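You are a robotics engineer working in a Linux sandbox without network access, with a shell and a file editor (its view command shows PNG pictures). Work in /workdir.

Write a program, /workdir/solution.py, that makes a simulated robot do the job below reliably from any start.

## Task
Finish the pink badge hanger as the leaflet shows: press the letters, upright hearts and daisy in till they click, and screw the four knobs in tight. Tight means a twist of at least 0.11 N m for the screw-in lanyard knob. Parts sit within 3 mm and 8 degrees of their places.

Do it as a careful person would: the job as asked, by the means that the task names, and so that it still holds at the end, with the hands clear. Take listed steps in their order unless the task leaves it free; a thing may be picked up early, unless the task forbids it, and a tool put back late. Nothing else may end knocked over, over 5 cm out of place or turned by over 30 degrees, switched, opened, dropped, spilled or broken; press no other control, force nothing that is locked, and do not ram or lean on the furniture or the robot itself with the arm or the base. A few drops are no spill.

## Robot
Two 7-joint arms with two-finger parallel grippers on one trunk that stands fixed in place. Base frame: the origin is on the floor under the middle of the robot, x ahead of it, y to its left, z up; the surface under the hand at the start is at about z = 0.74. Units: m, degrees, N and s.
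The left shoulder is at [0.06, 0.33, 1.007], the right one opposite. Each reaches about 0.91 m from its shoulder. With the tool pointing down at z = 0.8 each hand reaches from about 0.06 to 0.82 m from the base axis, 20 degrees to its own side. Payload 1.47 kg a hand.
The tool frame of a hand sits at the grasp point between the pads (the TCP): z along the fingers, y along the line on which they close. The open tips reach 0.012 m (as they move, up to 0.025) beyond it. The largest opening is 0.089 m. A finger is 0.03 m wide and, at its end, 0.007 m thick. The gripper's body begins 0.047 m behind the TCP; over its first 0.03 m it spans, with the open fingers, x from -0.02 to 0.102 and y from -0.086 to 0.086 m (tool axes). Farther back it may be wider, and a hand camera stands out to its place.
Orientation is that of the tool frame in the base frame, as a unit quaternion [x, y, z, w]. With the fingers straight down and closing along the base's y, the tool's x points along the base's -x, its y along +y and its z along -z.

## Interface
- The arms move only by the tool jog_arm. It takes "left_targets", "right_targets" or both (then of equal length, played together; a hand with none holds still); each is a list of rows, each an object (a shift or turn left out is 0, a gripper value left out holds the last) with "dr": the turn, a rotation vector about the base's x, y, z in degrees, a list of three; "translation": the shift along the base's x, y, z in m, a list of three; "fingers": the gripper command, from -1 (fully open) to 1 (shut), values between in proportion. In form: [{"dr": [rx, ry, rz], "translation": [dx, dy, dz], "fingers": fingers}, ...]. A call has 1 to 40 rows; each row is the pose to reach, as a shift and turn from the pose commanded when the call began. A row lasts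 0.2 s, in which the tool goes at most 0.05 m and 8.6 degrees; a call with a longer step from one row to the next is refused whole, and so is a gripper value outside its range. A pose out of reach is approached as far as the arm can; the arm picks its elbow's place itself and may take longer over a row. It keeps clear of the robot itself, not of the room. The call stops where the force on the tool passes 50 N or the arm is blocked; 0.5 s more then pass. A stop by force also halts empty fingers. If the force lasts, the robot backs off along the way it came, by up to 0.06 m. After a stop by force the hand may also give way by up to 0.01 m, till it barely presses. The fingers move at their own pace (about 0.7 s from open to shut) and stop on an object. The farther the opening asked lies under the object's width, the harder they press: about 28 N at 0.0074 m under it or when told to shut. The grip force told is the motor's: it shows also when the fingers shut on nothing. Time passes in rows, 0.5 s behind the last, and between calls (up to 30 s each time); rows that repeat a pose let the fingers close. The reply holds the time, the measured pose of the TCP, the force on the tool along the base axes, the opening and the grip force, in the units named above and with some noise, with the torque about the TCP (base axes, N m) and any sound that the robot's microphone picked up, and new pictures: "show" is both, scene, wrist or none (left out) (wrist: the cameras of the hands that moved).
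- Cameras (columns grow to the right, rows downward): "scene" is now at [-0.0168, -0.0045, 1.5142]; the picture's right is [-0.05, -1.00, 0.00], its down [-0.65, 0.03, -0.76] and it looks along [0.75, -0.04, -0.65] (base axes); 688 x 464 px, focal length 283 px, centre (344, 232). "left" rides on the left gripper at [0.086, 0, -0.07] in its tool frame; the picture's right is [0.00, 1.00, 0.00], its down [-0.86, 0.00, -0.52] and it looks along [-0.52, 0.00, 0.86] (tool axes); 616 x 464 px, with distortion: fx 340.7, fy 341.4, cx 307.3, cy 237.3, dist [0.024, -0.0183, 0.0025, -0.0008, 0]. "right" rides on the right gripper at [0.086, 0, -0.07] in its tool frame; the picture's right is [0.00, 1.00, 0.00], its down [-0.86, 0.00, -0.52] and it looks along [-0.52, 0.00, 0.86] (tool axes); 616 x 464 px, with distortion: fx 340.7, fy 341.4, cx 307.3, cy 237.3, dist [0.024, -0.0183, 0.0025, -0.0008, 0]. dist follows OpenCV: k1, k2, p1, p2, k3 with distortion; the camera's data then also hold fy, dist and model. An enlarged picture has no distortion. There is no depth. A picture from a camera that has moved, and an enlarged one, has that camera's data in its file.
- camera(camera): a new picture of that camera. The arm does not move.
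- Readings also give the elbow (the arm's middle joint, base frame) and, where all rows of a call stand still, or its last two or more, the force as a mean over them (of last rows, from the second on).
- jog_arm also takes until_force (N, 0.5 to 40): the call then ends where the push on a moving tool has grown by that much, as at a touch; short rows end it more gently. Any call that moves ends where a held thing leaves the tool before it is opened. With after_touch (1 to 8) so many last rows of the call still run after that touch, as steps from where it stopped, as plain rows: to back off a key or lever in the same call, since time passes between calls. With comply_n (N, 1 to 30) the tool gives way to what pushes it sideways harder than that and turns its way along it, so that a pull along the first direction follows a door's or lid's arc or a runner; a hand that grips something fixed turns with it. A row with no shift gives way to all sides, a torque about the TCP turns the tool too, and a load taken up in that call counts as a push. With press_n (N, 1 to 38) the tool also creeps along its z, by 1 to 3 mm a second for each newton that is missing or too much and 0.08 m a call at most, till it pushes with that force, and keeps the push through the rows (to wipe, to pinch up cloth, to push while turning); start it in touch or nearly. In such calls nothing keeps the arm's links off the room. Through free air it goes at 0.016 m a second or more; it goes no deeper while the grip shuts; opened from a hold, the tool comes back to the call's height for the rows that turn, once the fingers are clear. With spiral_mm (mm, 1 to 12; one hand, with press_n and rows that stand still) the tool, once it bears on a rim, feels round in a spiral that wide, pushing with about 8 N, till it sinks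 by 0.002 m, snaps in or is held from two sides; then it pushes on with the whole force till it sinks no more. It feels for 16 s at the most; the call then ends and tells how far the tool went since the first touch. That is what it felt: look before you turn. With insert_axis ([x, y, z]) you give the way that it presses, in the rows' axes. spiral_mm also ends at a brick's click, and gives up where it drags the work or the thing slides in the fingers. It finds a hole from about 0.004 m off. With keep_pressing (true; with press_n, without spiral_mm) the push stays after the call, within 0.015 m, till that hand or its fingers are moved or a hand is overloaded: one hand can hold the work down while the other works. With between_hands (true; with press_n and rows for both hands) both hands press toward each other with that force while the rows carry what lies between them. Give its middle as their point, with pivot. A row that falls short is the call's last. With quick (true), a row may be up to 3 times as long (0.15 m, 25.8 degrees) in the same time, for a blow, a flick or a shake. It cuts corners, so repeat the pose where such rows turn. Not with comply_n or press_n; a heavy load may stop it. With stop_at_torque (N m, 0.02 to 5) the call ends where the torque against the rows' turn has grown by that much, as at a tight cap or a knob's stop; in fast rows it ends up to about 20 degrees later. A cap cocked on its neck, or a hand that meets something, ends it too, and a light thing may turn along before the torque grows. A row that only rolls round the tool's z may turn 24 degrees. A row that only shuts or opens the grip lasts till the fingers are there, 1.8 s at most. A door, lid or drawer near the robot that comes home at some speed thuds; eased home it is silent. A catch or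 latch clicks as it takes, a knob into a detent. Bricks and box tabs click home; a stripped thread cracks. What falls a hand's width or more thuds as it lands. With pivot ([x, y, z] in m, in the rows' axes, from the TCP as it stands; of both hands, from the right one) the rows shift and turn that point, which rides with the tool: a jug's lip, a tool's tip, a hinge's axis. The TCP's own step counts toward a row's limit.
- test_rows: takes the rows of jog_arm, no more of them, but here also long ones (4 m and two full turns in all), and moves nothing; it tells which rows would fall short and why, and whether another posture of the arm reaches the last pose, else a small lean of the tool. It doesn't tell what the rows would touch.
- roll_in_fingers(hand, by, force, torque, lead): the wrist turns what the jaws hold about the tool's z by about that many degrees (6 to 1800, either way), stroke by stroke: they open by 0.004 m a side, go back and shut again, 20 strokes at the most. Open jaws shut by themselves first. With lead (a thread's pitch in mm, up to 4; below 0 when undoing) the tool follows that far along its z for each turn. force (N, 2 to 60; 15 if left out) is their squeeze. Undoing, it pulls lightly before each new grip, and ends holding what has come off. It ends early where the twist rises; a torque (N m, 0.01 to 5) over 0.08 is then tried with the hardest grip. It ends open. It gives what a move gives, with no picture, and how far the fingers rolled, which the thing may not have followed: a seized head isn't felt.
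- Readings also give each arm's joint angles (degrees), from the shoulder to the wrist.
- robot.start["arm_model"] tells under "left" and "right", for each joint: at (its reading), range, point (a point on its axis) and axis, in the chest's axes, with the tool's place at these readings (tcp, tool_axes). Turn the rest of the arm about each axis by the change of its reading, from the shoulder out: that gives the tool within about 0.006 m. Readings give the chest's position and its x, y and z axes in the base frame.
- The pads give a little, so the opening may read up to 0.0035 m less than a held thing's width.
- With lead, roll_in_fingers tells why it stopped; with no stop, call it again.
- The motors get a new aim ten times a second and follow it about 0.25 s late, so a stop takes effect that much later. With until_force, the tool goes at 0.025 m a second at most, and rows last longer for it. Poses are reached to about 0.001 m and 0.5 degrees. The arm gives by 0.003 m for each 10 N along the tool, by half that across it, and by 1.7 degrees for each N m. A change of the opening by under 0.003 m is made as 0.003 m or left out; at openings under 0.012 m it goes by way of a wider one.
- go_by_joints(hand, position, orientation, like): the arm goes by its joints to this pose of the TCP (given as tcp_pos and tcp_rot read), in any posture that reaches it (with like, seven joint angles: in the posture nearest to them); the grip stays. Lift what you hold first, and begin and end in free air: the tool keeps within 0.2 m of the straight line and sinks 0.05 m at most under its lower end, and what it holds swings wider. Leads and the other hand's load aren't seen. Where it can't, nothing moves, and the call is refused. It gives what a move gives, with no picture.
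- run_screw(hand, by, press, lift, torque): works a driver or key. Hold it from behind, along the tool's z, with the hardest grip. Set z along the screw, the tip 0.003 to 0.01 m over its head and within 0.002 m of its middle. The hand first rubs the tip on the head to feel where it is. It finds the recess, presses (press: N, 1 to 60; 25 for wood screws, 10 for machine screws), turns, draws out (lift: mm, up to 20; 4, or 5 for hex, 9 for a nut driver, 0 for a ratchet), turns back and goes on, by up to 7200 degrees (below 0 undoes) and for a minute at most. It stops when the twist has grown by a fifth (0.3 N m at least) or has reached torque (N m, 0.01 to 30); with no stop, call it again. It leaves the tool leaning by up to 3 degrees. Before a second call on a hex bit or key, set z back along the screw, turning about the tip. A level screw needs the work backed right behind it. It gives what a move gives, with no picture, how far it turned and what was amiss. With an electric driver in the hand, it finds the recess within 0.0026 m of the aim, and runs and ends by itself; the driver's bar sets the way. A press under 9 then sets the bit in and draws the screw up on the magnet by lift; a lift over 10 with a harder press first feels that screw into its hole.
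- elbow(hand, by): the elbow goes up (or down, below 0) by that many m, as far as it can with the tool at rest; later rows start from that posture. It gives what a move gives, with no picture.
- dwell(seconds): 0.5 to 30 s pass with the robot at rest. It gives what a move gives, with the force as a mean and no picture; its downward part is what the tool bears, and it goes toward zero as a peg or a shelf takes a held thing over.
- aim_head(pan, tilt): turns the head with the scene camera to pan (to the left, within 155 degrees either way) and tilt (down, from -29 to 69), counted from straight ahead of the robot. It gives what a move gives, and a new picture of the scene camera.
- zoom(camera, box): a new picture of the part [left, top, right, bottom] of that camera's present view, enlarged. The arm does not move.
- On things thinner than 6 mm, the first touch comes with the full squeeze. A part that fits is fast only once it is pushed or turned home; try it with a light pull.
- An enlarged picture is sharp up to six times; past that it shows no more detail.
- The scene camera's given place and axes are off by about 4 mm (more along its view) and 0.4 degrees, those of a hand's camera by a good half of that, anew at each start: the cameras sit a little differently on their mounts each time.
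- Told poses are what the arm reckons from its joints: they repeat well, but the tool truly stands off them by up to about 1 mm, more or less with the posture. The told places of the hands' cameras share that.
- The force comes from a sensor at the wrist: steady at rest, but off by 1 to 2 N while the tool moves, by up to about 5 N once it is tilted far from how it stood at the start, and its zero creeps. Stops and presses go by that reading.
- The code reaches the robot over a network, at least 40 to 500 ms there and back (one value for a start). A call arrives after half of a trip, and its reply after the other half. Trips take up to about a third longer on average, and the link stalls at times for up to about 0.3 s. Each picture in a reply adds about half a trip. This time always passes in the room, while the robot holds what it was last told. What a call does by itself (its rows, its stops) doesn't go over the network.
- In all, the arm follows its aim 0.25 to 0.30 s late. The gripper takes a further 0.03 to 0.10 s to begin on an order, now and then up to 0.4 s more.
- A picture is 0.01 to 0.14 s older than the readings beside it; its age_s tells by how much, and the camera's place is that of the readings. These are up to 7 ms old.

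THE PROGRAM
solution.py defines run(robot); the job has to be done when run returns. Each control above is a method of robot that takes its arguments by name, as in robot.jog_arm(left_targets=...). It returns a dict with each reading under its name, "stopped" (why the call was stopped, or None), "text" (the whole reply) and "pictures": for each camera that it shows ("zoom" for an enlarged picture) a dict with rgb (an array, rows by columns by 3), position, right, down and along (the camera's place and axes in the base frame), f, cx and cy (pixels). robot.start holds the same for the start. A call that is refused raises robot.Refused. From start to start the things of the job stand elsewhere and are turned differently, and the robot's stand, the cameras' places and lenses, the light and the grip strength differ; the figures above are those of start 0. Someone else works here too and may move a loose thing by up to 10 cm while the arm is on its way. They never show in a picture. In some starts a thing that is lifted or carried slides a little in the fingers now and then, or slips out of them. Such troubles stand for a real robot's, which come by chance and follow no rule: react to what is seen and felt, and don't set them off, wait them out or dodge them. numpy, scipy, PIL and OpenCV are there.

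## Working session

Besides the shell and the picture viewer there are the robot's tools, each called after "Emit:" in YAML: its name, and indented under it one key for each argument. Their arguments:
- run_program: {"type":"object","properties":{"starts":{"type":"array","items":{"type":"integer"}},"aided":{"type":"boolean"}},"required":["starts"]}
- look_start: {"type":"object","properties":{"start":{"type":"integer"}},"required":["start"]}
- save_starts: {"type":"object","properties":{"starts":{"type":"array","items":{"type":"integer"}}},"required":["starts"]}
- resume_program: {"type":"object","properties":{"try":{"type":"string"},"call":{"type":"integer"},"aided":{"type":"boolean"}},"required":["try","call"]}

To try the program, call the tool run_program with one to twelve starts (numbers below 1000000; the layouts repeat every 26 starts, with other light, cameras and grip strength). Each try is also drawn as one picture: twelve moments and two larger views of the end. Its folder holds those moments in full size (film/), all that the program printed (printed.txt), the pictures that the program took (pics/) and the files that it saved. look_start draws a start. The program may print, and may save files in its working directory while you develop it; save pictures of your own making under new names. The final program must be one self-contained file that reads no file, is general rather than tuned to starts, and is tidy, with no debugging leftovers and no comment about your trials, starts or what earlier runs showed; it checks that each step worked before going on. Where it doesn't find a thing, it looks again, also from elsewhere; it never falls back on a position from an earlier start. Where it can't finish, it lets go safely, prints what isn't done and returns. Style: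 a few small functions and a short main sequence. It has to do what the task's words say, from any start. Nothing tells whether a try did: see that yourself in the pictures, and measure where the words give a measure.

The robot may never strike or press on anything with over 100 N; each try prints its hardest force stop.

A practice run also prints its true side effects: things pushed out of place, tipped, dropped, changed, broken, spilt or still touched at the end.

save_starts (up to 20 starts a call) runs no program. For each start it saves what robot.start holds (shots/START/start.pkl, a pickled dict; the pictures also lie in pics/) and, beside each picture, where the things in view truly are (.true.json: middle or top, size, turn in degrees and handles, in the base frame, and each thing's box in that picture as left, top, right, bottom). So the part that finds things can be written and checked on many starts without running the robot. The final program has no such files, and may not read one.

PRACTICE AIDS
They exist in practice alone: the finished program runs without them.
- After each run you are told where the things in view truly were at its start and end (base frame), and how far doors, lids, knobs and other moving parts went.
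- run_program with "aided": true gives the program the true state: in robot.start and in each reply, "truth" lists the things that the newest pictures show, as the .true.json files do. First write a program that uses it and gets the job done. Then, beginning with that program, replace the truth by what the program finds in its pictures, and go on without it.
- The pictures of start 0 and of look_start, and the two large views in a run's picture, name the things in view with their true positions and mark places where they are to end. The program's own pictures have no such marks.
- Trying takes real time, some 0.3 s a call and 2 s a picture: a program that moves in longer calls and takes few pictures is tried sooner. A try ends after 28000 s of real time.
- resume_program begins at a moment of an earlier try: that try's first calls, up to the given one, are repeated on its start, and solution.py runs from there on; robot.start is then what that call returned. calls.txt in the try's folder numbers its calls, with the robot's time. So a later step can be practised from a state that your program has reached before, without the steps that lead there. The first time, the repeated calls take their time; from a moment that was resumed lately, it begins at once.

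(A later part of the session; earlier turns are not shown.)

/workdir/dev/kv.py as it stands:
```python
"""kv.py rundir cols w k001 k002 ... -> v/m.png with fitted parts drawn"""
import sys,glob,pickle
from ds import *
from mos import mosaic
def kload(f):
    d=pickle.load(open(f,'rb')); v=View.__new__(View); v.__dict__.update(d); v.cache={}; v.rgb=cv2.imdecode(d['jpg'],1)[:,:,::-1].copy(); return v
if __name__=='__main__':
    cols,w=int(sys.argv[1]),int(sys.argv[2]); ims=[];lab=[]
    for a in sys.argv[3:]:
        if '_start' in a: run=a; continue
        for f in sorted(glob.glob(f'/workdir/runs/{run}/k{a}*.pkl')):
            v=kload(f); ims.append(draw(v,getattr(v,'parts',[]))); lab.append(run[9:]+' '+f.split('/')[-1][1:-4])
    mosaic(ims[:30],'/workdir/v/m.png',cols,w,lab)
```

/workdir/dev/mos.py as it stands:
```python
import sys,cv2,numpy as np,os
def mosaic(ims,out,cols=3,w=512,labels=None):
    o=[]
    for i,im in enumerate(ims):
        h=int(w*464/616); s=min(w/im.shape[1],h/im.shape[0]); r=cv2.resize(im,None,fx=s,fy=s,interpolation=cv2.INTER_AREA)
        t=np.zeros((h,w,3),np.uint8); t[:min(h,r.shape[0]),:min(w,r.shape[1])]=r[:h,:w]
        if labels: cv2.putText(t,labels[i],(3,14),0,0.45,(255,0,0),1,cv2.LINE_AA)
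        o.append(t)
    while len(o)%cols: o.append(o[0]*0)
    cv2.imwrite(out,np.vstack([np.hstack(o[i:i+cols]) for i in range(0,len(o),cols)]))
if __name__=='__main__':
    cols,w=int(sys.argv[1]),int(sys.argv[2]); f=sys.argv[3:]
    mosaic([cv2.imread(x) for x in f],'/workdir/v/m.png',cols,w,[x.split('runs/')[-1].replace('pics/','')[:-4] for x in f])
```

```bash
cd /workdir; cat src/7_rig.py src/9a_job.py
```

```text
# ---------------------------------------------------------------- the robot

def insist(stopped):
    if stopped:
        raise Trouble(f"the arm didn't get there: {stopped}")


class Rig:
    """The robot, with its latest readings, its cameras' corrections and the room that it has to keep clear of."""

    def __init__(self, robot):
        self.robot, self.state, self.heard = robot, robot.start, ""
        self.mount = dict.fromkeys(("scene", *SIDE), np.eye(4))
        self.lens = {camera: View(picture) for camera, picture in robot.start["pictures"].items()}
        self.seat = {hand: inv(self.tool(hand)) @ self.lens[hand].told for hand in SIDE}
        self.load = dict.fromkeys(SIDE, NOTHING)
        self.parked, self.room = set(), None

    def call(self, control, **arguments):
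        """Runs a control and tells why it was stopped, if it was."""
        try:
            self.state = getattr(self.robot, control)(**arguments)
        except self.robot.Refused as reason:
            note("refused", control, str(reason)[:200], np.array(arguments.get("like", 0)), self.joints(arguments.get("hand", "left")) / DEG)  # dev
            raise Trouble(f"{control} was refused: {reason}")
        self.heard += str(self.state.get("heard", ""))
        trace(self, control, arguments)  # dev
        return self.state["stopped"]

    def clicks(self):
        return self.heard.count("snap")

    def tool(self, hand):
        return pose(Rotation.from_quat(self.state[hand + "_tcp_rot"]).as_matrix(), self.state[hand + "_tcp_pos"])

    def joints(self, hand):
        return np.array(self.state[hand + "_joint angles"]) * DEG

    def width(self, hand):
        return self.state[hand + "_gripper_width"]

    def fingers(self, hand):
        """Points round each of the two fingers."""
        half, tip = self.width(hand) / 2, finger_tip(self.width(hand))
        return [apply(self.tool(hand), grid([-0.016, 0.016], [s * half, s * (half + 0.018)], [tip, -0.035])) for s in (1, -1)]

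    def jog(self, hand, rows, **options):
        return self.call("jog_arm", **{hand + "_targets": rows}, **options)

    def open(self, hand, width):
        if abs(width - self.width(hand)) > MM:
            self.jog(hand, [{"fingers": float(np.clip(1 - 2 * width / FULL_OPENING, -1, 1))}])

    def line(self, hand, T, step=20 * MM, **options):
        """Goes straight to a pose near by."""
        now = self.tool(hand)
        shift, spin = T[:3, 3] - now[:3, 3], rotvec(T[:3, :3] @ now[:3, :3].T) / DEG
        count = int(np.clip(max(norm(shift) / step, norm(spin) / 5) + 1, 1, 40))
        return self.jog(hand, [{"translation": (shift * k / count).tolist(), "dr": (spin * k / count).tolist()}
                               for k in range(1, count + 1)], **options)

    def shift(self, hand, by, step=20 * MM, **options):
        return self.line(hand, shifted(self.tool(hand), by), step, **options)

    def press(self, hand, force):
        """Pushes along the fingers, giving way sideways. The push stays till it is eased off by a smaller one."""
        return self.jog(hand, [{}] * 12, press_n=force, comply_n=2)

    def headroom(self, hand, T):
        """How high the gripper and its load are, at these poses, over anything that may lie or stand there."""
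        points = np.concatenate([gripper_points(T, self.width(hand)), apply(T, self.load[hand])], -2)
        return np.minimum(self.room.above(points), points[..., 2] - self.room.deck).min(-1)

    def is_free(self, hand, route):
        """Whether the arm passes through free air from where it is through these joint angles."""
        q = np.vstack([np.linspace(a, b, 40) for a, b in zip([self.joints(hand), *route], route)])
        tools, elbow, wrist = forward(hand, q)
        leeway = self.room.leeway(hand, elbow, wrist)
        return leeway.min() > min(-0.02, leeway[0] - 0.005) and self.headroom(hand, tools[3:]).min() > 0

    def route_to(self, hand, poses, bends):
        """A free route to the first pose, in a posture that serves for the others too. Tries so many bent ones."""
        now = self.joints(hand)
        (q, *_), costs = postures(hand, np.array(poses), self.room, 1, 0)
        cost = costs[0] + costs[1:].mean(0) + 0.4 * norm(q - now, axis=1)
        goals = q[np.argsort(cost)[:np.isfinite(cost).sum():4][:15]]
        routes = [[goal] for goal in goals]
        routes += [[np.clip((now + goal) / 2 + RANDOM.normal(0, spread, 7), *0.9 * LIMITS), goal]
                   for spread in np.linspace(0.15, 0.7, bends) for goal in goals[::4]]
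        return next((route for route in routes if self.is_free(hand, route)), None)

    def go(self, hand, q, splits=3):
        """Goes to these joint angles, in halves if the whole way is refused."""
        T = forward(hand, q)[0]
        try:
            return self.call("go_by_joints", hand=hand, position=T[:3, 3].tolist(), like=(q / DEG).tolist(),
                             orientation=Rotation.from_matrix(T[:3, :3]).as_quat().tolist())
        except Trouble:
            if not splits:
                raise
            return self.go(hand, (self.joints(hand) + q) / 2, splits - 1) or self.go(hand, q, splits - 1)

    def swing(self, hand, T, *onward):
        """Rises over all parts, goes across by the joints, and comes down gently to T, ready for the onward poses."""
        for height in (0.015, 0.04, 0.07, 0.11, 0.16):
            lack = np.clip(height - self.headroom(hand, np.array([self.tool(hand), T])), 0, 0.25)
            insist(lack[0] > 5 * MM and self.shift(hand, lack[0] * UP))
            route = self.route_to(hand, [shifted(T, lack[1] * UP), T, *onward], 40 * (height > 0.05))
            if route:
                note("  bent route", height) if route[1:] else None  # dev
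                for q in route:
                    insist(self.go(hand, q))
                self.call("dwell", seconds=0.5)
                return insist(lack[1] and self.line(hand, T, 5 * MM, until_force=5))
        raise Trouble(f"the {hand} arm has no free way")

    def travel(self, hand, *poses):
        """Goes to a pose once the other arm is out of the way."""
        self.park(*(set(SIDE) - {hand}))
        self.parked.discard(hand)
        self.swing(hand, *poses)

    def park(self, *hands):
        for hand in set(hands) - self.parked:
            y = 0.43 if hand == "left" else self.room.wall + 0.25
            self.swing(hand, pose(turn(2, SIDE[hand] * np.pi / 2) @ turn(0, np.pi), [0.33, y, 1.0]))
            self.parked.add(hand)

    def effort(self, hand, tools):
        """How awkward and far it is for the hand to go to each of these poses."""
        q, cost = postures(hand, tools, self.room)
        return (cost + 0.25 * norm(q - self.joints(hand), axis=-1)).min(1) + 2 * (hand in self.parked)

    def handiest(self, tools, extra=0):
        """The hand and the one of these poses that cost least to go to and to rise from."""
        costs = np.array([self.effort(hand, tools) + reach_cost(hand, tools, self.room) / 2 + extra for hand in SIDE])
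        if not np.isfinite(costs).any():
            raise NoGrip("no hand gets there")
        h, i = np.unravel_index(costs.argmin(), costs.shape)
        return list(SIDE)[h], tools[i]

    def aims(self, hand, point, distance, direction):
        """Tool poses for looking at a point about that way, each with its cost and the hand."""
        tools = pose(DOWNWARD, point - DOWNWARD @ (CAMERA + distance * CAMERA_AXIS))
        cost = self.effort(hand, tools) + 12 * (1 - DOWNWARD @ CAMERA_AXIS @ unit(direction))
        good = np.isfinite(cost) & (self.room.clearance(tools, FULL_OPENING) > 35 * MM) & (self.headroom(hand, tools) > 0)
        return [(c, hand, tool) for c, tool in zip(cost[good], tools[good])]

    def look_at(self, hands, point, distance, direction=-UP):
        """Brings the handiest of these hands' cameras over a point."""
        aims = sorted((aim for hand in hands for aim in self.aims(hand, point, distance, direction)), key=lambda aim: aim[0])
        for _, hand, tool in aims[:12:3]:
            with suppress(Trouble):
                self.travel(hand, tool)
                self.open(hand, FULL_OPENING)
                return hand
        raise Trouble("no hand's camera gets there")

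    def view(self, camera, points=None):
        """A new picture, enlarged to the points if any are given."""
        if points is None:
            return View(self.robot.camera(camera=camera)["pictures"][camera], self.mount[camera])
        return View(self.robot.zoom(camera=camera, box=self.frame(camera, points))["pictures"]["zoom"], self.mount[camera])

    def frame(self, camera, points):
        lens = self.lens[camera]
        lens.pose = (self.tool(camera) @ self.seat[camera] if camera in SIDE else lens.told) @ self.mount[camera]
        uv, size = lens.project(points), np.array(lens.rgb.shape[1::-1])
        half = np.clip(np.max(np.ptp(uv, axis=0) / size), 1 / 6, 0.99) * size / 2
        centre = np.clip((uv.min(0) + uv.max(0)) / 2, half, size - half)
        return np.r_[centre - half, centre + half].astype(int).tolist()


def ball(point, radius):
    return point + radius * unit(grid(*[[-1.0, 0, 1]] * 3))


# ---------------------------------------------------------------- the workplace

class Bench:
    """What is known of the board and of the parts, loose or fixed."""

    def __init__(self, rig):
        self.rig, self.loose, self.fixed = rig, [], []
        self.board = self.locate_board()
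        self.furnish()
        self.calibrate_cameras()

    def furnish(self, without=None):
        self.rig.room = Room(self.board, [part for part in self.loose + self.fixed if part is not without])
        return self.rig.room

    def board_views(self):
        rig = self.rig
        yield from (rig.lens[hand] for hand in ("right", "left"))
        for y in (0, -0.25, 0.25):
            yield rig.view("scene", grid([0.35, 0.8], [y - 0.3, y + 0.3], [PLAQUE_HEIGHT]))
        for hand, by in (("right", -0.1), ("left", -0.2), ("right", 0.1)):
            rig.shift(hand, np.array([0, by, 0]))
            yield rig.view(hand)

    def locate_board(self):
        for view in self.board_views():
            board = find_board(view)
            if board is not None:
                return board
        raise Trouble("the plaque isn't to be seen")

    def plaque_views(self, hand):
        """Pictures from several sides in which enough of the plaque's holes show."""
        point = apply(self.board, np.array([[0.01, 0.1 * (hand == "left"), 0]]))[0]
        for x, y in ((0.5, 0), (0, -0.6), (-0.3, 0), (0.4, -0.4), (0, 0), (0.3, 0.3)):
            with suppress(Trouble):
                view = self.rig.view(self.rig.look_at([hand], point, 0.28, np.array([x, y * SIDE[hand], -1])))
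                if len(match_holes(view, apply(self.board, plaque_holes()), 12 * MM)[0]) >= 6:
                    yield view

    def calibrate_cameras(self):
        """Looks at the plaque from three sides with each hand, then with the head."""
        rig, boards = self.rig, []
        for hand in ("right", "left"):
            views = list(islice(self.plaque_views(hand), 3))
            if len(views) < 2:
                raise Trouble("too few of the plaque's holes show")
            rig.mount[hand], board = calibrate(views, self.board, 0.02)
            note("calibrated", hand, rig.mount[hand][:3, 3] / MM, board[:3, 3] / MM)  # dev
            boards.append(board)
        self.board = pose(Rotation.from_matrix(np.array(boards)[:, :3, :3]).mean().as_matrix(), np.mean(boards, 0)[:3, 3])
        self.furnish()
        rig.park(*SIDE)
        rig.mount["scene"] = calibrate([rig.view("scene", apply(self.board, 1.2 * plaque_holes()))], self.board, 1e-4)[0]

    def places(self):
        for kind, x, y in PLACES:
            yield Part(shape_of(kind), self.board @ pose(p=np.array([x, y, 0]) * MM))

    def follow(self, drift):
        """Takes note that the plaque has been pushed aside a little."""
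        self.board = shifted(self.board, drift)
        self.fixed = [Part(part.shape, shifted(part.pose, drift)) for part in self.fixed]

    def missing(self, family, parts=None):
        """The kinds of that family that aren't among the parts, or else among all that are known."""
        kinds = [kind for kind, _, _ in PLACES if shape_of(kind).family == family]
        for part in self.loose + self.fixed if parts is None else parts:
            if part.shape.kind in kinds:
                kinds.remove(part.shape.kind)
        return kinds

    def forget(self, part):
        """Strikes out what was known of the part, and of any other that was thought to lie there."""
        self.loose = [other for other in self.loose if norm(middle(part) - middle(other)) > 12 * MM
                      and not (other.shape is part.shape and part.shape.family == "letter")]

    def record(self, part, fixed=False):
        self.forget(part)
        alike = [other for other in self.loose if other.shape is part.shape]
        if alike and not fixed and part.shape.kind not in self.missing(part.shape.family):
            self.forget(min(alike, key=lambda other: norm(middle(other) - middle(part))))
        (self.fixed if fixed else self.loose).append(part)
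        self.furnish()

    def grounded(self, part):
        """The part raised or lowered a little, so that it neither sinks into what it lies on nor floats over it."""
        heights = Room(self.board, []).above(outline(part)[:, None] + grid([-4.5, 4.5], [-4.5, 4.5], [0.7]) * MM)
        error = np.clip(0, heights.min(), heights.max(1).min())
        return Part(part.shape, shifted(part.pose, -error * UP)) if abs(error) < 4.5 * MM else part

    def spots(self, view, *hands):
        covered = [finger for hand in hands for finger in self.rig.fingers(hand)]
        return spots_in(view, self.board, covered + [outline(part) for part in self.fixed])

    def identify(self, hand, kinds, point):
        """Looks at the point from above and from the sides, till it is clear what lies there and how."""
        rig, views, fits, direction = self.rig, [], [], -UP
        for turned in (0, 2.4, 0):
            with suppress(Trouble):
                rig.look_at([hand], point, CLOSE_UP, direction)
            views.append(rig.view(hand, ball(point, 0.048)))
            fits = recognise([f.part for f in fits[:4]] + rough_parts(kinds, views[-1], point, 10), views)
            best = fits[0]
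            rival = max([f.merit for f in fits if differs(f.part, best.part, 5 * MM, 12 * DEG)] + [0])
            note("  found", best.part.shape.kind, "merit", best.merit, "rival", rival, "share", best.share, middle(best.part) / MM, "tilt", np.arccos(best.part.pose[2, 2]) / DEG, keep("close", views[-1], parts=[best.part]))  # dev
            if best.share < 0.3 or (views[1:] and best.merit > rival + 8):
                break
            point = middle(best.part) if best.share > 0.6 else point
            side = np.arctan(np.tan(np.arctan2(*best.part.pose[1::-1, 2]))) + turned + RANDOM.normal(0, 0.3)
            direction = np.array([0.7 * np.cos(side), 0.7 * np.sin(side), -1])
        new = all(norm(middle(best.part) - middle(other)) > 12 * MM for other in self.fixed)
        real = max(fit(best.part, [view]).merit for view in views) > (28 if best.part.shape.family == "letter" else 8)
        return self.grounded(best.part) if real and new else None

    def inspect(self, family, point):
        """Looks closely for a part of that family at or near the point, and notes it."""
        kinds = self.missing(family, self.fixed) if family == "letter" else [family]
        hand = self.rig.look_at(SIDE, point, CLOSE_UP)
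        view = self.rig.view(hand)
        spots = [(norm(spot - point) / 0.12 - strength, spot) for strength, sort, spot in self.spots(view, hand)
                 if sort == family and self.is_new(family, spot, 0.02)]
        note("inspect", family, hand, point, keep("wide", view), np.sort([s for s, p in spots])[:3])  # dev
        for rank, spot in sorted(spots + [(0.05, point)], key=lambda spot: spot[0])[:3]:
            part = self.identify(hand, kinds, spot) if rank < 0.7 else None
            if part:
                self.record(part)
                return part
        return None

    def is_new(self, family, point, distance):
        return all(norm(point - middle(part)) > (distance if part.shape.family == family else 0.012) for part in self.loose)

    def survey(self):
        """Finds the loose parts with the head's camera, and takes a close look at those that are new."""
        rig, spots = self.rig, []
        rig.park(*SIDE)
        for side in (-1, 1):
            view = rig.view("scene", apply(self.board, grid([-0.3, 0.3], [-0.03 * side, 0.54 * side], [-0.02])))
            spots += [spot for spot in self.spots(view, *SIDE) if (spot[2][1] - self.board[1, 3]) * side > -0.01]
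            keep("head", view)  # dev
        self.follow_up(spots, 4)
        note("surveyed", [part.shape.kind for part in self.loose])  # dev

    def follow_up(self, spots, rounds):
        """Inspects the strongest spots, from left to right, till nothing is missing or little hope is left."""
        spots = sorted(spots, key=lambda spot: -spot[0])
        for _ in range(rounds):
            spots = [spot for spot in spots if self.is_new(*spot[1:], 0.036)]
            batch = [spot for family in TINT for spot in [s for s in spots if s[1] == family][:len(self.missing(family))]]
            spots = [spot for spot in spots if not any(spot is other for other in batch)]
            for _, family, point in sorted(batch, key=lambda spot: -spot[2][1]):
                if self.missing(family) and self.is_new(family, point, 0.03):
                    with suppress(Trouble):
                        self.inspect(family, point)

    def sweep(self, point):
        """Searches round a point with a hand's camera."""
        hand = self.rig.look_at(SIDE, point, 0.3)
        self.follow_up(self.spots(self.rig.view(hand), hand), 1)

    def find(self, place):
        """The nearest loose part for a place, if any is to be found. If none is known, head and hands look for one."""
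        points = apply(self.board, grid([-0.15, 0.13], [0, 0.22, -0.22, 0.44, -0.44], [-0.02]))
        searches = [self.survey] + [partial(self.sweep, point) for point in points]
        while not any(part.shape is place.shape for part in self.loose):
            if not searches:
                return None
            with suppress(Trouble):
                searches.pop(0)()
        return min((part for part in self.loose if part.shape is place.shape), key=lambda part: gap(part, place))


def gap(part, other):
    return KDTree(outline(part)).query(outline(other))[0].min()
```

```bash
cd /workdir; sed -n 57,70p runs/017_start101/log.txt | cut -c1-260; sed -n 122,137p runs/017_start101/log.txt | cut -c1-260;  sed -n 178,220p runs/017_start101/log.txt | cut -c1-260; grep -E "^#(15[0-8]) " runs/017_start101/trace.txt | cut -c1-420
```

```text
[149 325s]   best stop place inf [ 0.58 -0.15  0.77] 1.00
[149 325s]   best stop table 22.11 [ 0.35 -0.    0.76] 0.71
[149 325s] LEANED
[149 325s] MOVE A right to table pick z [-0.    0.07 -1.  ] put z [-0.45  0.77 -0.45] w 22.00
[154 347s]   see A right share 0.97 moved [ 0.11 -0.3   1.24] [-0.09 -0.05 -0.11] k048
[156 351s]   touched [-4.88  0.3  29.35]
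[156 351s] TROUBLE the fingers met something at the A
[162 361s] inspect letter right [ 0.8  -0.52  0.75] k049 [-0.45  0.39  0.62]
[164 364s]   found A merit 119.79 rival 53.07 share 0.90 [ 795.76 -517.64  755.7 ] tilt 89.93 k050
[168 374s]   found A merit 132.56 rival 80.93 share 0.90 [ 795.72 -517.55  754.96] tilt 90.08 k051
[168 374s]   best stop place inf [ 0.58 -0.15  0.77] 1.00
[168 374s]   best stop table 24.23 [ 0.35 -0.    0.76] 0.71
[168 374s] LEANED
[168 374s] MOVE A right to table pick z [-0.    0.07 -1.  ] put z [-0.45  0.77 -0.45] w 22.00
[266 660s]   touched [-4.97 -0.36 28.38]
[266 660s] TROUBLE the fingers met something at the A
[272 669s] inspect letter right [ 0.8  -0.52  0.75] k073 [-0.44  0.3   0.64]
[274 672s]   found A merit 30.99 rival 27.87 share 0.65 [ 796.49 -517.79  741.22] tilt 85.22 k074
[277 678s]   found E merit 39.64 rival 21.12 share 0.64 [ 796.65 -517.77  752.24] tilt 87.87 k075
[282 691s] inspect letter left [0.5  0.08 0.76] k078 [-0.58]
[284 694s]   found E merit 123.13 rival 91.46 share 0.87 [484.57  88.92 766.97] tilt 6.76 k079
[286 703s]   found E merit 157.21 rival 113.52 share 0.84 [484.26  88.54 765.76] tilt 7.81 k080
[288 708s]   bent route 0.07
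[293 719s] inspect letter right [ 0.84 -0.47  0.76] k081 [-0.12 -0.11  0.65]
[295 722s]   found A merit 59.95 rival 32.00 share 0.71 [ 795.52 -519.79  746.95] tilt 92.73 k082
[298 732s]   found A merit 141.56 rival 84.99 share 0.90 [ 795.89 -517.78  754.76] tilt 90.19 k083
[298 732s] surveyed ['G', 'daisy', 'knob', 'heart', 'knob', 'knob', 'knob', 'D', 'heart', 'S', 'E', 'A']
[298 732s]   best stop place inf [ 0.58 -0.15  0.77] 1.00
[298 732s]   best stop table 28.99 [ 0.36 -0.    0.76] 0.71
[298 732s] LEANED
[371 943s] MOVE A right to table pick z [-0.    0.07 -1.  ] put z [-0.45  0.77 -0.45] w 22.00
[376 968s]   see A right share 0.97 moved [ 0.22 -0.21  1.04] [-0.14 -0.04 -0.11] k100
[378 973s]   touched [-2.41  0.06 29.26]
[378 973s] TROUBLE the fingers met something at the A
[384 982s] inspect letter right [ 0.8  -0.52  0.75] k101 [-0.45  0.38  0.62]
[386 985s]   found A merit 57.44 rival 38.24 share 0.75 [ 795.54 -516.78  741.59] tilt 93.97 k102
[389 992s]   found A merit 4.41 rival 0 share 0.49 [ 796.38 -516.41  743.26] tilt 85.65 k103
[393 999s]   found A merit 70.35 rival 42.33 share 0.90 [ 795.93 -517.89  754.86] tilt 90.00 k104
[393 999s]   best stop table 37.66 [0.36 0.   0.76] 0.71
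[393 999s] MOVE A right to table pick z [ 0.34  0.03 -0.94] put z [-0.29  0.57 -0.77] w 56.18
[398 1023s]   see A right share 0.96 moved [ 0.2  -0.09  1.15] [ 0.14 -0.14 -0.09] k105
[401 1033s]   shut -0.28 [-0.4, 0.1, -0.5] off [-0.02  0.51  0.53]
[402 1036s]   held 0.93 shift [ 0.24  0.   -0.8 ] turn [-0.04 -0.05 -0.22] k106
[413 1060s] inspect letter right [ 0.35 -0.    0.77] k107 [-0.4]
[415 1063s]   found A merit 119.16 rival 96.61 share 0.91 [356.68  -9.18 748.41] tilt 179.62 k108
[417 1068s]   found A merit 125.88 rival 112.87 share 0.87 [356.85  -8.93 746.82] tilt 178.95 k109
[417 1068s]   best stop table 70.49 [0.36 0.   0.76] 0.00
[417 1068s] MOVE A left to table pick z [-0.13 -0.85 -0.51] put z [-0.5   0.02 -0.87] w 56.18
[423 1099s]   see A left share 0.92 moved [-1.29  1.03  0.36] [-0.49  0.41 -0.06] k110
[426 1106s]   shut -0.28 [-0.8, 0.0, -0.1] off [-0.11  0.18 -0.6 ]
[427 1108s]   held 0.83 shift [ 0.67 -0.16 -0.05] turn [0.14 0.44 0.28] k111
[428 1111s] refused go_by_joints it found no way there; nothing moved [ 34.78  21.92   4.22 104.97  15.84  78.68  33.  ] [  16.5    4.7   11.2  144.5   88.9   54.6 -144.8]
[439 1136s] inspect letter left [ 0.35 -0.    0.77] k112 [-0.47]
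[441 1138s]   found D merit 31.78 rival 27.51 share 0.78 [345.23   3.11 753.32] tilt 87.98 k113
[444 1144s]   found A merit 121.60 rival 79.60 share 0.94 [345.4   -4.28 753.86] tilt 90.01 k114
[444 1144s]   best stop table 19.56 [0.35 0.   0.76] 0.71
[444 1144s] MOVE A left to table pick z [-0.1   0.68 -0.72] put z [-0.7  -0.17 -0.7 ] w 22.00
[449 1170s]   see A left share 0.97 moved [-0.46 -0.36 -0.18] [ 0.56  0.14 -0.  ] k115
[452 1178s]   shut -0.40 [-0.4, -0.6, 1.4] off [ 0.72 -0.14  0.83]
[453 1180s]   held 0.73 shift [0.48 0.67 0.79] turn [0.64 1.76 0.09] k116
[465 1205s] inspect letter left [ 0.35 -0.    0.77] k117 [-0.22  1.32]
[467 1208s]   found A merit 43.61 rival 31.52 share 0.76 [302.29   5.03 757.05] tilt 89.77 k118
[470 1214s]   found A merit 121.51 rival 92.13 share 0.91 [302.13   3.54 754.06] tilt 90.12 k119
[470 1214s]   best stop table 24.88 [0.35 0.01 0.76] 0.71
[470 1214s] MOVE A left to table pick z [-0.05 -0.27 -0.96] put z [-0.34 -0.66 -0.66] w 22.00
[475 1242s]   see A left share 0.96 moved [ 0.76  0.01 -0.04] [ 0.56 -0.19  0.01] k120
[478 1249s]   shut -0.10 [-0.4, -0.3, -0.1] off [-0.15 -0.14  0.5 ]
[479 1252s]   held 0.84 shift [ 0.03 -0.2   0.94] turn [-0.77  1.51  0.53] k121
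[491 1276s] inspect letter left [ 0.35 -0.    0.76] k122 [-0.62]
[493 1279s]   found A merit 139.28 rival 116.17 share 0.97 [344.17  -1.11 755.92] tilt 63.07 k123
[496 1287s]   found A merit 130.50 rival 111.02 share 0.89 [344.03  -1.08 753.71] tilt 62.55 k124
[496 1287s]   best stop place 5.05 [ 0.59 -0.19  0.77] 1.00
[496 1287s] MOVE D right to place pick z [-0.03  0.09 -1.  ] put z [-0.   -0.17 -0.98] w 51.40
#150 jog_arm right {} t=339.4 p [582.1 -87.3 836.6] F [-0.2, 0.2, -0.4] M [-0.03, -0.03, -0.01] w 0.0275 stop None
#151 jog_arm right {} t=340.6 p [582.4 -87.  866.9] F [-0.2, 0.4, -0.3] M [-0.06, -0.03, 0.0] w 0.0275 stop None
#152 go_by_joints right {} t=342.7 p [ 774.6 -522.3  871.4] F [0.1, 0.4, -0.2] M [-0.05, -0.01, -0.02] w 0.0275 stop None
#153 dwell right {'seconds': 0.5} t=344.0 p [ 775.1 -522.   871.7] F [-0.3, 0.3, -0.3] M [-0.04, -0.05, -0.01] w 0.0275 stop None
#154 jog_arm right {'until_force': 5} t=346.6 p [ 774.7 -522.   831.7] F [-0.2, 0.1, 0.2] M [-0.01, -0.03, -0.01] w 0.0275 stop None
#155 jog_arm right {'until_force': 5} t=348.1 p [ 774.6 -521.9  832.6] F [-0.5, 0.3, -0.3] M [-0.04, -0.09, -0.01] w 0.0275 stop None
#156 jog_arm right {'until_force': 5} t=351.4 p [ 781.8 -521.3  805. ] F [-0.6, 0.3, 1.3] M [0.05, -0.11, 0.01] w 0.0275 stop stopped in row 13 (right hand): the force on the tool changed by as much as was asked; the commanded pose now lies on the row's line, as far along as 
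#157 jog_arm right {} t=353.4 p [ 771.7 -521.7  843.2] F [-0.5, 0.0, -0.7] M [0.01, -0.08, 0.0] w 0.0275 stop None
#158 jog_arm right {} t=355.0 p [ 772.3 -522.1  872.2] F [-0.1, 0.2, -0.1] M [-0.03, -0.02, -0.01] w 0.0275 stop None
```

```bash
cd /workdir/dev; python kv.py 3 460 017_start101 048 049 050 051 105 106
```

```text
(no output)
```

View /workdir/v/m.png

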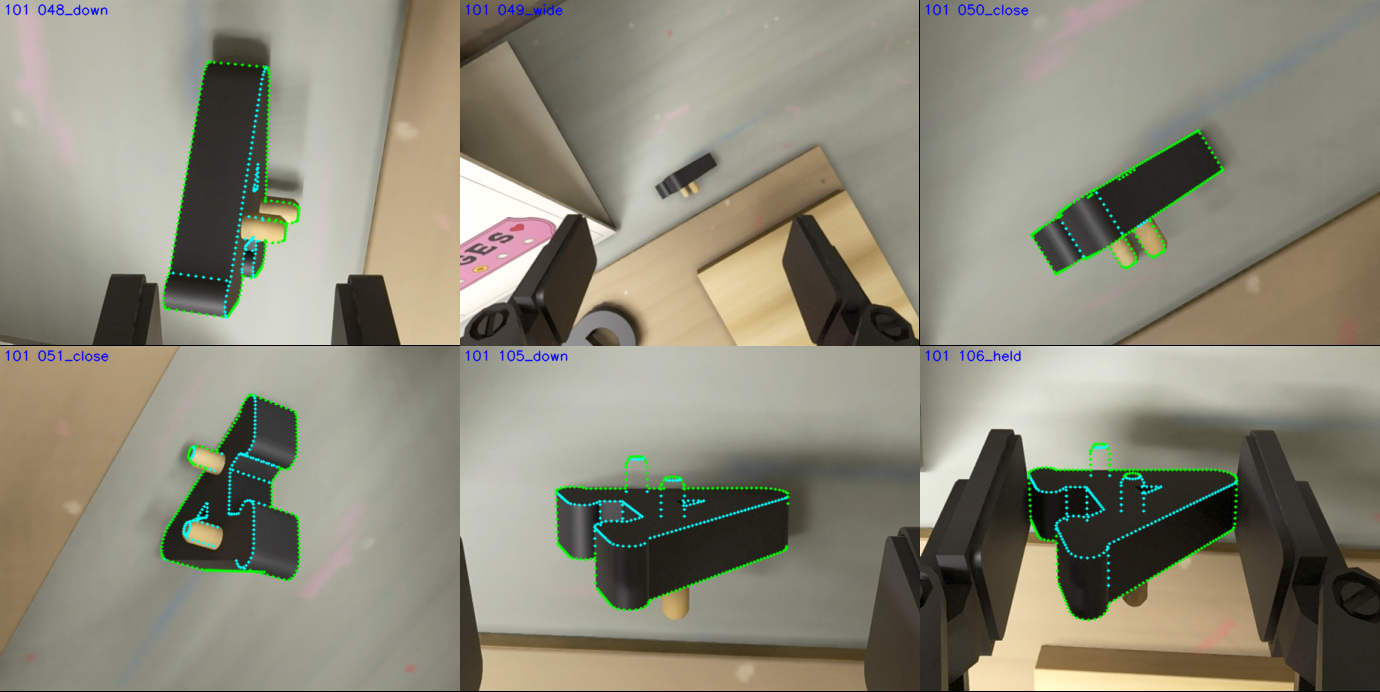

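```bash
cd /workdir; cat src/3_shapes.py src/4_vision.py
```

```text
# ---------------------------------------------------------------- poses and shapes

def unit(v):
    return v / np.maximum(norm(v, axis=-1, keepdims=True), 1e-12)


def pose(R=np.eye(3), p=np.zeros(3)):
    T = np.zeros(np.broadcast_shapes(np.shape(R)[:-2], np.shape(p)[:-1]) + (4, 4))
    T[..., :3, :3], T[..., :3, 3], T[..., 3, 3] = R, p, 1
    return T


def apply(T, points):
    return points @ np.swapaxes(T[..., :3, :3], -1, -2) + T[..., None, :3, 3]


def shifted(T, by):
    return pose(T[..., :3, :3], T[..., :3, 3] + by)


def turn(axis, angle):
    """Rotations about axis 0, 1 or 2, for an angle or an array of them."""
    i, j = (axis + 1) % 3, (axis + 2) % 3
    R = np.zeros(np.shape(angle) + (3, 3))
    R[..., axis, axis] = 1
    R[..., i, i] = R[..., j, j] = np.cos(angle)
    R[..., j, i] = np.sin(angle)
    R[..., i, j] = -R[..., j, i]
    return R


def facing(direction):
    """A rotation whose z runs along the direction."""
    x, y, z = np.moveaxis(unit(direction), -1, 0)
    return turn(2, np.arctan2(y, x)) @ turn(1, np.arccos(z))


def rotvec(R):
    return Rotation.from_matrix(R[..., :3, :3]).as_rotvec()


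def grid(*axes):
    """All combinations of the axes' values, one to a row."""
    return np.stack(np.meshgrid(*axes, indexing="ij"), -1).reshape(-1, len(axes))


def looked_up(table, index):
    """The table's entries at these rows of indices, each held within its bounds."""
    return table.ravel()[np.ravel_multi_index(np.moveaxis(index, -1, 0), table.shape, mode="clip")]


def face_rings(kind):
    if kind == "daisy":
        arc = np.linspace(-73, 73, 8)[:-1] * DEG
        petal = np.c_[10.7 + 5.3 * np.cos(arc), 5.3 * np.sin(arc)] * MM
        return [np.vstack([petal @ turn(2, k * 45 * DEG)[:2, :2].T for k in range(8)])]
    return [np.array([p.split(",") for p in ring.split()], float) * 0.1 * MM for ring in OUTLINES[kind].split("|")]


def prism_edges(ring, step=1.2 * MM):
    """Rows of (point, tangent, both faces' normals, length) along the edges of an extruded ring."""
    ring = np.c_[ring, np.zeros(len(ring))]
    side = np.roll(ring, -1, 0) - ring
    tangent = unit(side)
    normal = np.cross(tangent, UP)
    arc = np.r_[0, np.cumsum(norm(side, axis=1))]
    at = np.arange(step / 2, arc[-1], step)
    i = np.searchsorted(arc, at) - 1
    rim, up = ring[i] + tangent[i] * (at - arc[i])[:, None], np.tile(UP, (len(i), 1))
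    rows = [np.c_[rim + z * UP, tangent[i], sign * up, normal[i], np.full(len(i), step)]
            for z, sign in ((0, -1), (THICKNESS, 1))]
    for z in (np.arange(8) + 0.5) * THICKNESS / 8:
        rows.append(np.c_[ring + z * UP, 0 * ring + UP, np.roll(normal, 1, 0), normal, np.full(len(ring), THICKNESS / 8)])
    return np.vstack(rows)


def lathe_edges(profile, centre, count):
    """The same for a profile of (radius, height) that is turned about z."""
    corners = np.array([(r, 0, z) for r, z in profile]) * MM
    side = np.diff(corners, axis=0)
    normal = np.cross([0, 1, 0], unit(side))
    rows = [np.r_[corners[i], 0, 1, 0, normal[i - 1], normal[i], 2 * np.pi * corners[i, 0] / count]
            for i in range(1, len(side))]
    half = turn(2, np.pi / count)
    for start, along, n in zip(corners, side, normal):
        pieces = int(np.ceil(norm(along) / (1.5 * MM))) if along[2] else 0
        rows += [np.r_[start + along * (k + 0.5) / pieces, unit(along), n @ half, half @ n, norm(along) / pieces]
                 for k in range(pieces)]
    rows = np.array(rows)
    spun = np.einsum("kij,nvj->knvi", turn(2, np.arange(count) * 2 * np.pi / count), rows[:, :12].reshape(-1, 4, 3))
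    spun[:, :, 0] += centre
    return np.c_[spun.reshape(-1, 12), np.tile(rows[:, 12], count)]


def peg_centres(kind):
    offset = np.r_[PEG_OFFSET.get(kind, (0, 0)), 0] * MM
    return np.unique([offset, -offset], axis=0)


class Shape:
    """A part's edges and solid. The origin is where its pegs leave the body; z points away from them."""
    CELL = 0.5 * MM
    MARCH = np.r_[np.arange(1, 8, 1.0), np.arange(8, 50, 3.0)] * MM

    def __init__(self, kind):
        self.kind, self.pegs = kind, peg_centres(kind)
        self.family = "letter" if kind in LETTERS else kind
        self.symmetry = {"S": 2, "daisy": 8, "knob": 360}.get(kind, 1)
        self.twins = pose(turn(2, np.linspace(0, 2 * np.pi, min(self.symmetry, 24), endpoint=False)))
        self.rings = [] if kind == "knob" else face_rings(kind)
        body = np.vstack([prism_edges(ring) for ring in self.rings] or [lathe_edges(KNOB_PROFILE, 0, 36)])
        profile = THIN_PEG if kind in LETTERS else THICK_PEG
        edges = np.vstack([body] + [lathe_edges(profile, peg, 16) for peg in self.pegs])
        self.points, self.tangent, self.left, self.right = np.split(edges[:, :12], 4, axis=1)
        self.length, self.is_body = edges[:, 12], np.arange(len(edges)) < len(body)
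        self.sharp = np.sum(self.left * self.right, 1) < np.cos(35 * DEG)
        self.centre = (body[:, :3].min(0) + body[:, :3].max(0)) / 2
        self.corner = self.points.min(0) - 2 * MM
        self.solid = self.voxels(profile)
        self.surface = self.points[np.unique(np.round(self.points / (2.5 * MM)), axis=0, return_index=True)[1]]

    def voxels(self, peg_profile):
        x, y, z = (np.arange(a, b + 2 * MM, self.CELL) for a, b in zip(self.corner, self.points.max(0)))

        def turned(profile, centre):
            radius, height = np.array(profile).T * MM
            return np.hypot(x[:, None, None] - centre[0], y[:, None] - centre[1]) < np.interp(z, height, radius, 0, 0)

        if self.rings:
            face = np.zeros((len(x), len(y)), np.uint8)
            cv2.fillPoly(face, [np.int32((r - self.corner[:2])[:, ::-1] / self.CELL * 16) for r in self.rings], 1, 8, 4)
            solid = (face[:, :, None] > 0) & (z >= 0) & (z <= THICKNESS)
        else:
            solid = turned(KNOB_PROFILE, (0, 0))
        for peg in self.pegs:
            solid |= turned(peg_profile, peg)
        return ndimage.binary_erosion(solid)

    def holds(self, points):
        return looked_up(self.solid, ((points - self.corner) / self.CELL + 0.5).astype(np.intp))

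    def seen_edges(self, eye):
        """The edge points that show from the eye, and for each whether it borders on the background."""
        ray = unit(eye - self.points)
        a, b = np.einsum("ij,ij->i", self.left, ray), np.einsum("ij,ij->i", self.right, ray)
        rim = a * b < 0
        i = np.flatnonzero(rim | (self.sharp & (np.minimum(a, b) > 0.12)))
        i = i[~self.holds(self.points[i, None] + ray[i, None] * self.MARCH[:, None]).any(1)]
        return i, rim[i] & ~self.holds(self.points[i, None] - ray[i, None] * self.MARCH[::2, None]).any(1)


shape_of = lru_cache(None)(Shape)
Part = namedtuple("Part", "shape pose")


def middle(part):
    return apply(part.pose, part.shape.centre[None])[0]


def outline(part):
    return apply(part.pose, part.shape.surface)


def twist(M):
    """How far a rotation turns about z."""
    return np.arctan2(M[1, 0] - M[0, 1], M[0, 0] + M[1, 1])


def turn_between(shape, A, B):
    """The angle between two orientations of the shape, its symmetry left aside."""
    M, step = A[:3, :3].T @ B[:3, :3], 2 * np.pi / shape.symmetry
    return np.hypot(np.arccos(np.clip(M[2, 2], -1, 1)), (twist(M) + step / 2) % step - step / 2)


def aligned(part, like):
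    """The same part, its pose turned by the shape's symmetry so as to be most like the other pose."""
    step = 2 * np.pi / part.shape.symmetry
    return Part(part.shape, part.pose @ pose(turn(2, step * np.round(twist(inv(part.pose) @ like) / step))))


def differs(part, other, shift, angle):
    return (part.shape is not other.shape or norm(middle(part) - middle(other)) > shift
            or turn_between(part.shape, part.pose, other.pose) > angle)


# ---------------------------------------------------------------- pictures

# Weights of log red, green and blue that are higher on a part than on what lies round it.
TINT = {"letter": (-1.6, -0.6, 1.2), "heart": (1.0, -1.3, 0.3), "daisy": (0.6, 0.8, -1.1), "knob": (-0.3, 0.0, 1.6)}


class View:
    """A picture with its camera. The mount is the correction of the camera's told pose."""

    def __init__(self, picture, mount=np.eye(4)):
        self.rgb, self.cache = picture["rgb"], {}
        axes = Rotation.from_matrix(np.c_[picture["right"], picture["down"], picture["along"]]).as_matrix()
        self.told = pose(axes, np.asarray(picture["position"]))
        self.pose = self.told @ mount
        self.f = np.array([picture["f"], picture.get("fy", picture["f"])])
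        self.c = np.array([picture["cx"], picture["cy"]]) - 0.5
        self.dist = np.array(picture.get("dist", np.zeros(5)), float)

    @property
    def eye(self):
        return self.pose[:3, 3]

    def project(self, points):
        local = (points - self.eye) @ self.pose[:3, :3]
        n = local[..., :2] / np.maximum(local[..., 2:], 1e-3)
        if self.dist.any():
            k1, k2, p1, p2 = self.dist[:4]
            r = np.minimum(np.sum(n * n, -1, keepdims=True), 2.0)
            n = n * (1 + k1 * r + k2 * r * r + 2 * (n @ [p2, p1])[..., None]) + r * [p2, p1]
        return n * self.f + self.c

    def on_level(self, pixels, z):
        """Where the pixels' rays meet the level z."""
        n = cv2.undistortPoints(((pixels - self.c) / self.f).reshape(-1, 1, 2), np.eye(3), self.dist)[:, 0]
        ray = np.c_[n, np.ones(len(n))] @ self.pose[:3, :3].T
        return self.eye + ray * ((z - self.eye[2]) / np.minimum(ray[:, 2], -1e-3))[:, None]

    def scale(self, point):
        """Pixels to the metre at that point."""
        return self.f[0] / max((point - self.eye) @ self.pose[:3, 2], 0.02)

    def shows(self, points, border=2):
        uv = self.project(points)
        return np.all((uv > border) & (uv < np.array(self.rgb.shape[1::-1]) - 1 - border), -1)

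    def sample(self, pixels, blur):
        """Colours at the pixels (an array of rows, columns, 2), blurred by about that many pixels."""
        level = int(np.clip(np.round(np.log2(max(blur, 0.1))), 0, 3))
        if level not in self.cache:
            image = cv2.GaussianBlur(self.rgb, (0, 0), 0.8) if level == 0 else self.rgb
            for _ in range(level):
                image = cv2.pyrDown(image)
            self.cache[level] = (cv2.GaussianBlur(image, (0, 0), 0.7) if level else image).astype(np.float32)
        return cv2.remap(self.cache[level], np.float32(pixels / 2 ** level), None, cv2.INTER_LINEAR,
                         borderMode=cv2.BORDER_REPLICATE)


# ---------------------------------------------------------------- fitting shapes to pictures

Fit = namedtuple("Fit", "merit share part")
PITCH, SPAN, TURNS, CLOSE_UP = 1.5 * MM, 23, 48, 0.21


@lru_cache(None)
def templates(kind):
    """The shape's outline from all sides: the cameras' rotations in its frame, and its normals as sparse rows."""
    shape = shape_of(kind)
    sights = np.array([turn(2, azimuth) @ turn(1, polar) for polar in np.linspace(0, np.pi, 16)
                       for azimuth in np.linspace(0, 2 * np.pi / shape.symmetry,
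                                                  1 + int(29 * np.sin(polar) / shape.symmetry), endpoint=False)])
    rows = np.zeros((len(sights), 2 * SPAN + 1, 2 * SPAN + 1, 2), np.float32)
    for row, R in zip(rows, sights):
        i, outer = shape.seen_edges(shape.centre - CLOSE_UP * R[:, 2])
        i = i[outer & shape.is_body[i]]
        local, tangent = (shape.points[i] - shape.centre) @ R, shape.tangent[i] @ R
        normal = tangent[:, 1::-1] * [1, -1]
        normal *= np.sign(np.sum(normal * ((shape.left[i] + shape.right[i]) @ R)[:, :2], 1, keepdims=True))
        cell = np.round(local[:, :2] * CLOSE_UP / (CLOSE_UP + local[:, 2:]) / PITCH).astype(int).clip(-SPAN, SPAN)
        np.add.at(row, tuple(cell.T + SPAN), normal * shape.length[i, None] / MM)
    lengths = norm(rows, axis=-1).sum((1, 2))
    return sights, sparse.csr_matrix(rows.reshape(len(rows), -1)), lengths


def rough_parts(kinds, view, point, count, shifts=12):
    """The best few guesses at a part of these kinds, from matching outlines all round the point."""
    steps = np.arange(-SPAN - shifts - 1, SPAN + shifts + 2) * PITCH
    plane = np.c_[grid(steps, steps), np.zeros(len(steps) ** 2)].reshape(len(steps), len(steps), 3)
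    frames = facing(point - view.eye) @ turn(2, np.arange(TURNS) * 2 * np.pi / TURNS)
    sets = [templates(kind) for kind in kinds]
    sights, lengths = np.vstack([s[0] for s in sets]), np.concatenate([s[2] for s in sets])
    matrix = sparse.vstack([s[1] for s in sets]).tocsr()
    owner = np.repeat(kinds, [len(s[0]) for s in sets])
    score, where = np.zeros((2, TURNS, len(sights)))
    for k, frame in enumerate(frames):
        colour = view.sample(view.project(point + plane @ frame.T), 0.8 * MM * view.scale(point))
        slope = -np.stack(np.gradient(np.log(colour + 10) @ np.float32(TINT[shape_of(kinds[0]).family])), -1)[1:-1, 1:-1]
        slope /= norm(slope, axis=-1, keepdims=True) + np.float32(0.07)
        windows = np.lib.stride_tricks.sliding_window_view(slope, (2 * shifts + 1,) * 2, (0, 1))
        match = matrix @ windows.reshape(matrix.shape[1], -1)
        score[k], where[k] = match.max(1) - 0.3 * lengths, match.argmax(1)
    found = []
    for k, j in zip(*np.unravel_index(np.argsort(-score, axis=None)[:60 * count], score.shape)):
        shape, R = shape_of(str(owner[j])), frames[k] @ sights[j].T
        if all(other is not shape or turn_between(shape, T, R) > 22 * DEG for other, T in found):
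            offset = (np.array(divmod(where[k, j], 2 * shifts + 1)) - shifts) * PITCH
            found.append(Part(shape, pose(R, point + frames[k][:, :2] @ offset - R @ shape.centre)))
            if len(found) == count:
                break
    return found


class Edges:
    """The edges of a shape that show in a view."""

    def __init__(self, shape, T, view):
        i, outer = shape.seen_edges(T[:3, :3].T @ (view.eye - T[:3, 3]))
        inside = view.shows(apply(T, shape.points[i]))
        self.shape, self.view, self.i = shape, view, i[inside]
        self.outer, self.body = outer[inside], shape.is_body[self.i]

    def measure(self, T, reach):
        """Looks across each edge for a step in colour. Sets how far off it is (m) and how clear (0 to 1)."""
        shape, view, i, R = self.shape, self.view, self.i, T[:3, :3]
        self.points = apply(T, shape.points[i])
        across = np.cross(unit(self.points - view.eye), shape.tangent[i] @ R.T)
        self.length = shape.length[i] * norm(across, axis=1) / MM
        outward = np.sign(np.sum(across * ((shape.left[i] + shape.right[i]) @ R.T), 1, keepdims=True))
        self.across = unit(across) * outward
        scale = view.scale(T[:3, 3])
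        step = max(reach / 6, 0.5 / scale)
        uv, out = view.project(self.points), view.project(self.points + self.across * step)
        normal, at = out - uv, np.arange(-8, 9)
        line = uv[:, None] + normal[:, None] * at[:, None]
        aside = 2 * normal[:, None, ::-1] * [1, -1]
        one, other = np.split(view.sample(np.vstack([line + aside, line - aside]), step * scale), 2)
        colour = (one + other) / 2
        level = colour.mean(1, keepdims=True) + 15
        slope = (colour[:, 2:] - colour[:, :-2]) / level
        size = norm(slope, axis=-1)
        wrong_way = (slope @ np.float32(TINT[shape.family]) > 0) & (self.outer & self.body)[:, None]
        clear = np.maximum(size - 0.5 * norm((one - other)[:, 1:-1] / level, axis=-1), 0)
        clear = clear / (clear + 0.1) * np.where(wrong_way, 0.6, 1)
        peak = (size[:, 1:-1] >= size[:, 2:]) & (size[:, 1:-1] >= size[:, :-2])
        merit = peak * clear[:, 1:-1] * np.exp(-0.5 * (at[2:-2] / 4.5) ** 2)
        n, k = np.arange(len(i)), merit.argmax(1) + 1
        a, b, c = size[n, k - 1], size[n, k], size[n, k + 1]
        self.offset = (k - 7 + np.clip(0.5 * (a - c) / np.minimum(a - 2 * b + c, -1e-6), -1, 1)) * step
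        self.clear = clear[n, k] * peak[n, k - 1]
        self.noise = 1.3 * step
        return self


def refine(shape, T, views, reaches, stiffness=(0.02, 0.5)):
    """Moves the pose till the shape's edges lie on those in the views, looking so many mm far in each round."""
    damping, moved = np.diag(np.repeat(1 / np.array(stiffness) ** 2, 3)), np.zeros(6)
    for reach in reaches:
        centre = apply(T, shape.centre[None])[0]
        edges = [e.measure(T, reach * MM) for e in (Edges(shape, T, view) for view in views) if len(e.i) > 8]
        if not edges:
            break
        J = np.vstack([np.c_[e.across, np.cross(e.points - centre, e.across)] for e in edges])
        offset = np.concatenate([e.offset for e in edges])
        noise = np.concatenate([np.full(len(e.i), e.noise) for e in edges])
        trust = np.concatenate([e.clear ** 2 * e.length * np.where(e.outer, 1, 0.6) for e in edges]) / (3 * noise) ** 2
        step = np.zeros(6)
        for width in (4, 2, 1.2, 1):
            weight = trust / (1 + ((offset - J @ step) / (width * noise)) ** 2) ** 2
            step = np.linalg.solve((J.T * weight) @ J + damping, J.T @ (weight * offset) - damping @ moved)
        moved += step
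        R = Rotation.from_rotvec(step[3:]).as_matrix() @ T[:3, :3]
        T = pose(R, centre + step[:3] - R @ shape.centre)
    return T


def evidence(shape, T, view, reach=0.6):
    """How well the view bears the pose out: a merit to compare poses by, and the share of the outline matched."""
    e = Edges(shape, T, view)
    if len(e.i) <= 8:
        return -1000.0, 0.0
    e.measure(T, reach * MM)
    hit = np.minimum(e.clear / 0.6, 1) * np.exp(-0.5 * (e.offset / (1.5 * e.noise)) ** 2)
    rim = e.outer & e.body
    merit = np.sum(e.length * (hit - np.where(rim, 0.45, 0.25)) * np.where(e.body, 1, 2))
    return merit, np.sum((e.length * hit)[rim]) / max(np.sum(e.length[rim]), 25)


def fit(part, views, reaches=(3, 2, 1.3, 0.8, 0.6), stiffness=(0.02, 0.5)):
    """The part fitted to the views. Each is judged with a little play, as they never agree exactly."""
    shape, T = part.shape, refine(part.shape, part.pose, views, reaches, stiffness)
    marks = [evidence(shape, refine(shape, T, [view], (1.5, 1, 0.6), (MM, DEG / 4)) if views[1:] else T, view) for view in views]
    return Fit(*np.mean(marks, 0), Part(shape, T))


def recognise(guesses, views):
    """The fits that explain the views best, from these rough guesses and their look-alikes, the best first."""
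    parts = [Part(shape, refine(shape, T, views, (4, 3, 2, 1.3))) for shape, T in guesses]
    parts.sort(key=lambda part: -sum(evidence(*part, view, 1.3)[0] for view in views))
    return sorted((fit(part, views) for part in parts[:4] + look_alikes(parts[0], views[0])), key=lambda f: -f.merit)


def look_alikes(part, view):
    """Poses with nearly the same outline: tilted the other way, turned over or turned half round."""
    shape, R, centre = part.shape, part.pose[:3, :3], middle(part)
    turns = [np.eye(3), turn(0, np.pi)] + ([turn(1, np.pi), turn(2, np.pi)] if shape.rings else [])
    sight = unit(centre - view.eye)
    mirrored = (np.eye(3) - 2 * np.outer(sight, sight)) @ R @ np.diag([1, 1, -1])
    return [Part(shape, pose(S @ M, centre - S @ M @ shape.centre)) for S in (R, mirrored) for M in turns][1:]


def see_again(view, part, plausible=lambda part: True):
    """The part's fit in a new view: where it was, unless it fits clearly better a little way off."""
    near = fit(part, [view], (3, 2, 1.3, 0.8, 0.6, 0.6), (1.5 * MM, 4 * DEG))
    if near.share < 0.7:
        guesses = [Part(part.shape, refine(*part, [view], (7, 5)))] + rough_parts([part.shape.kind], view, middle(part), 10)
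        near = next((f for f in recognise(guesses, [view]) if f.merit > near.merit + 10 and plausible(f.part)), near)
    return near._replace(part=aligned(near.part, part.pose))
```

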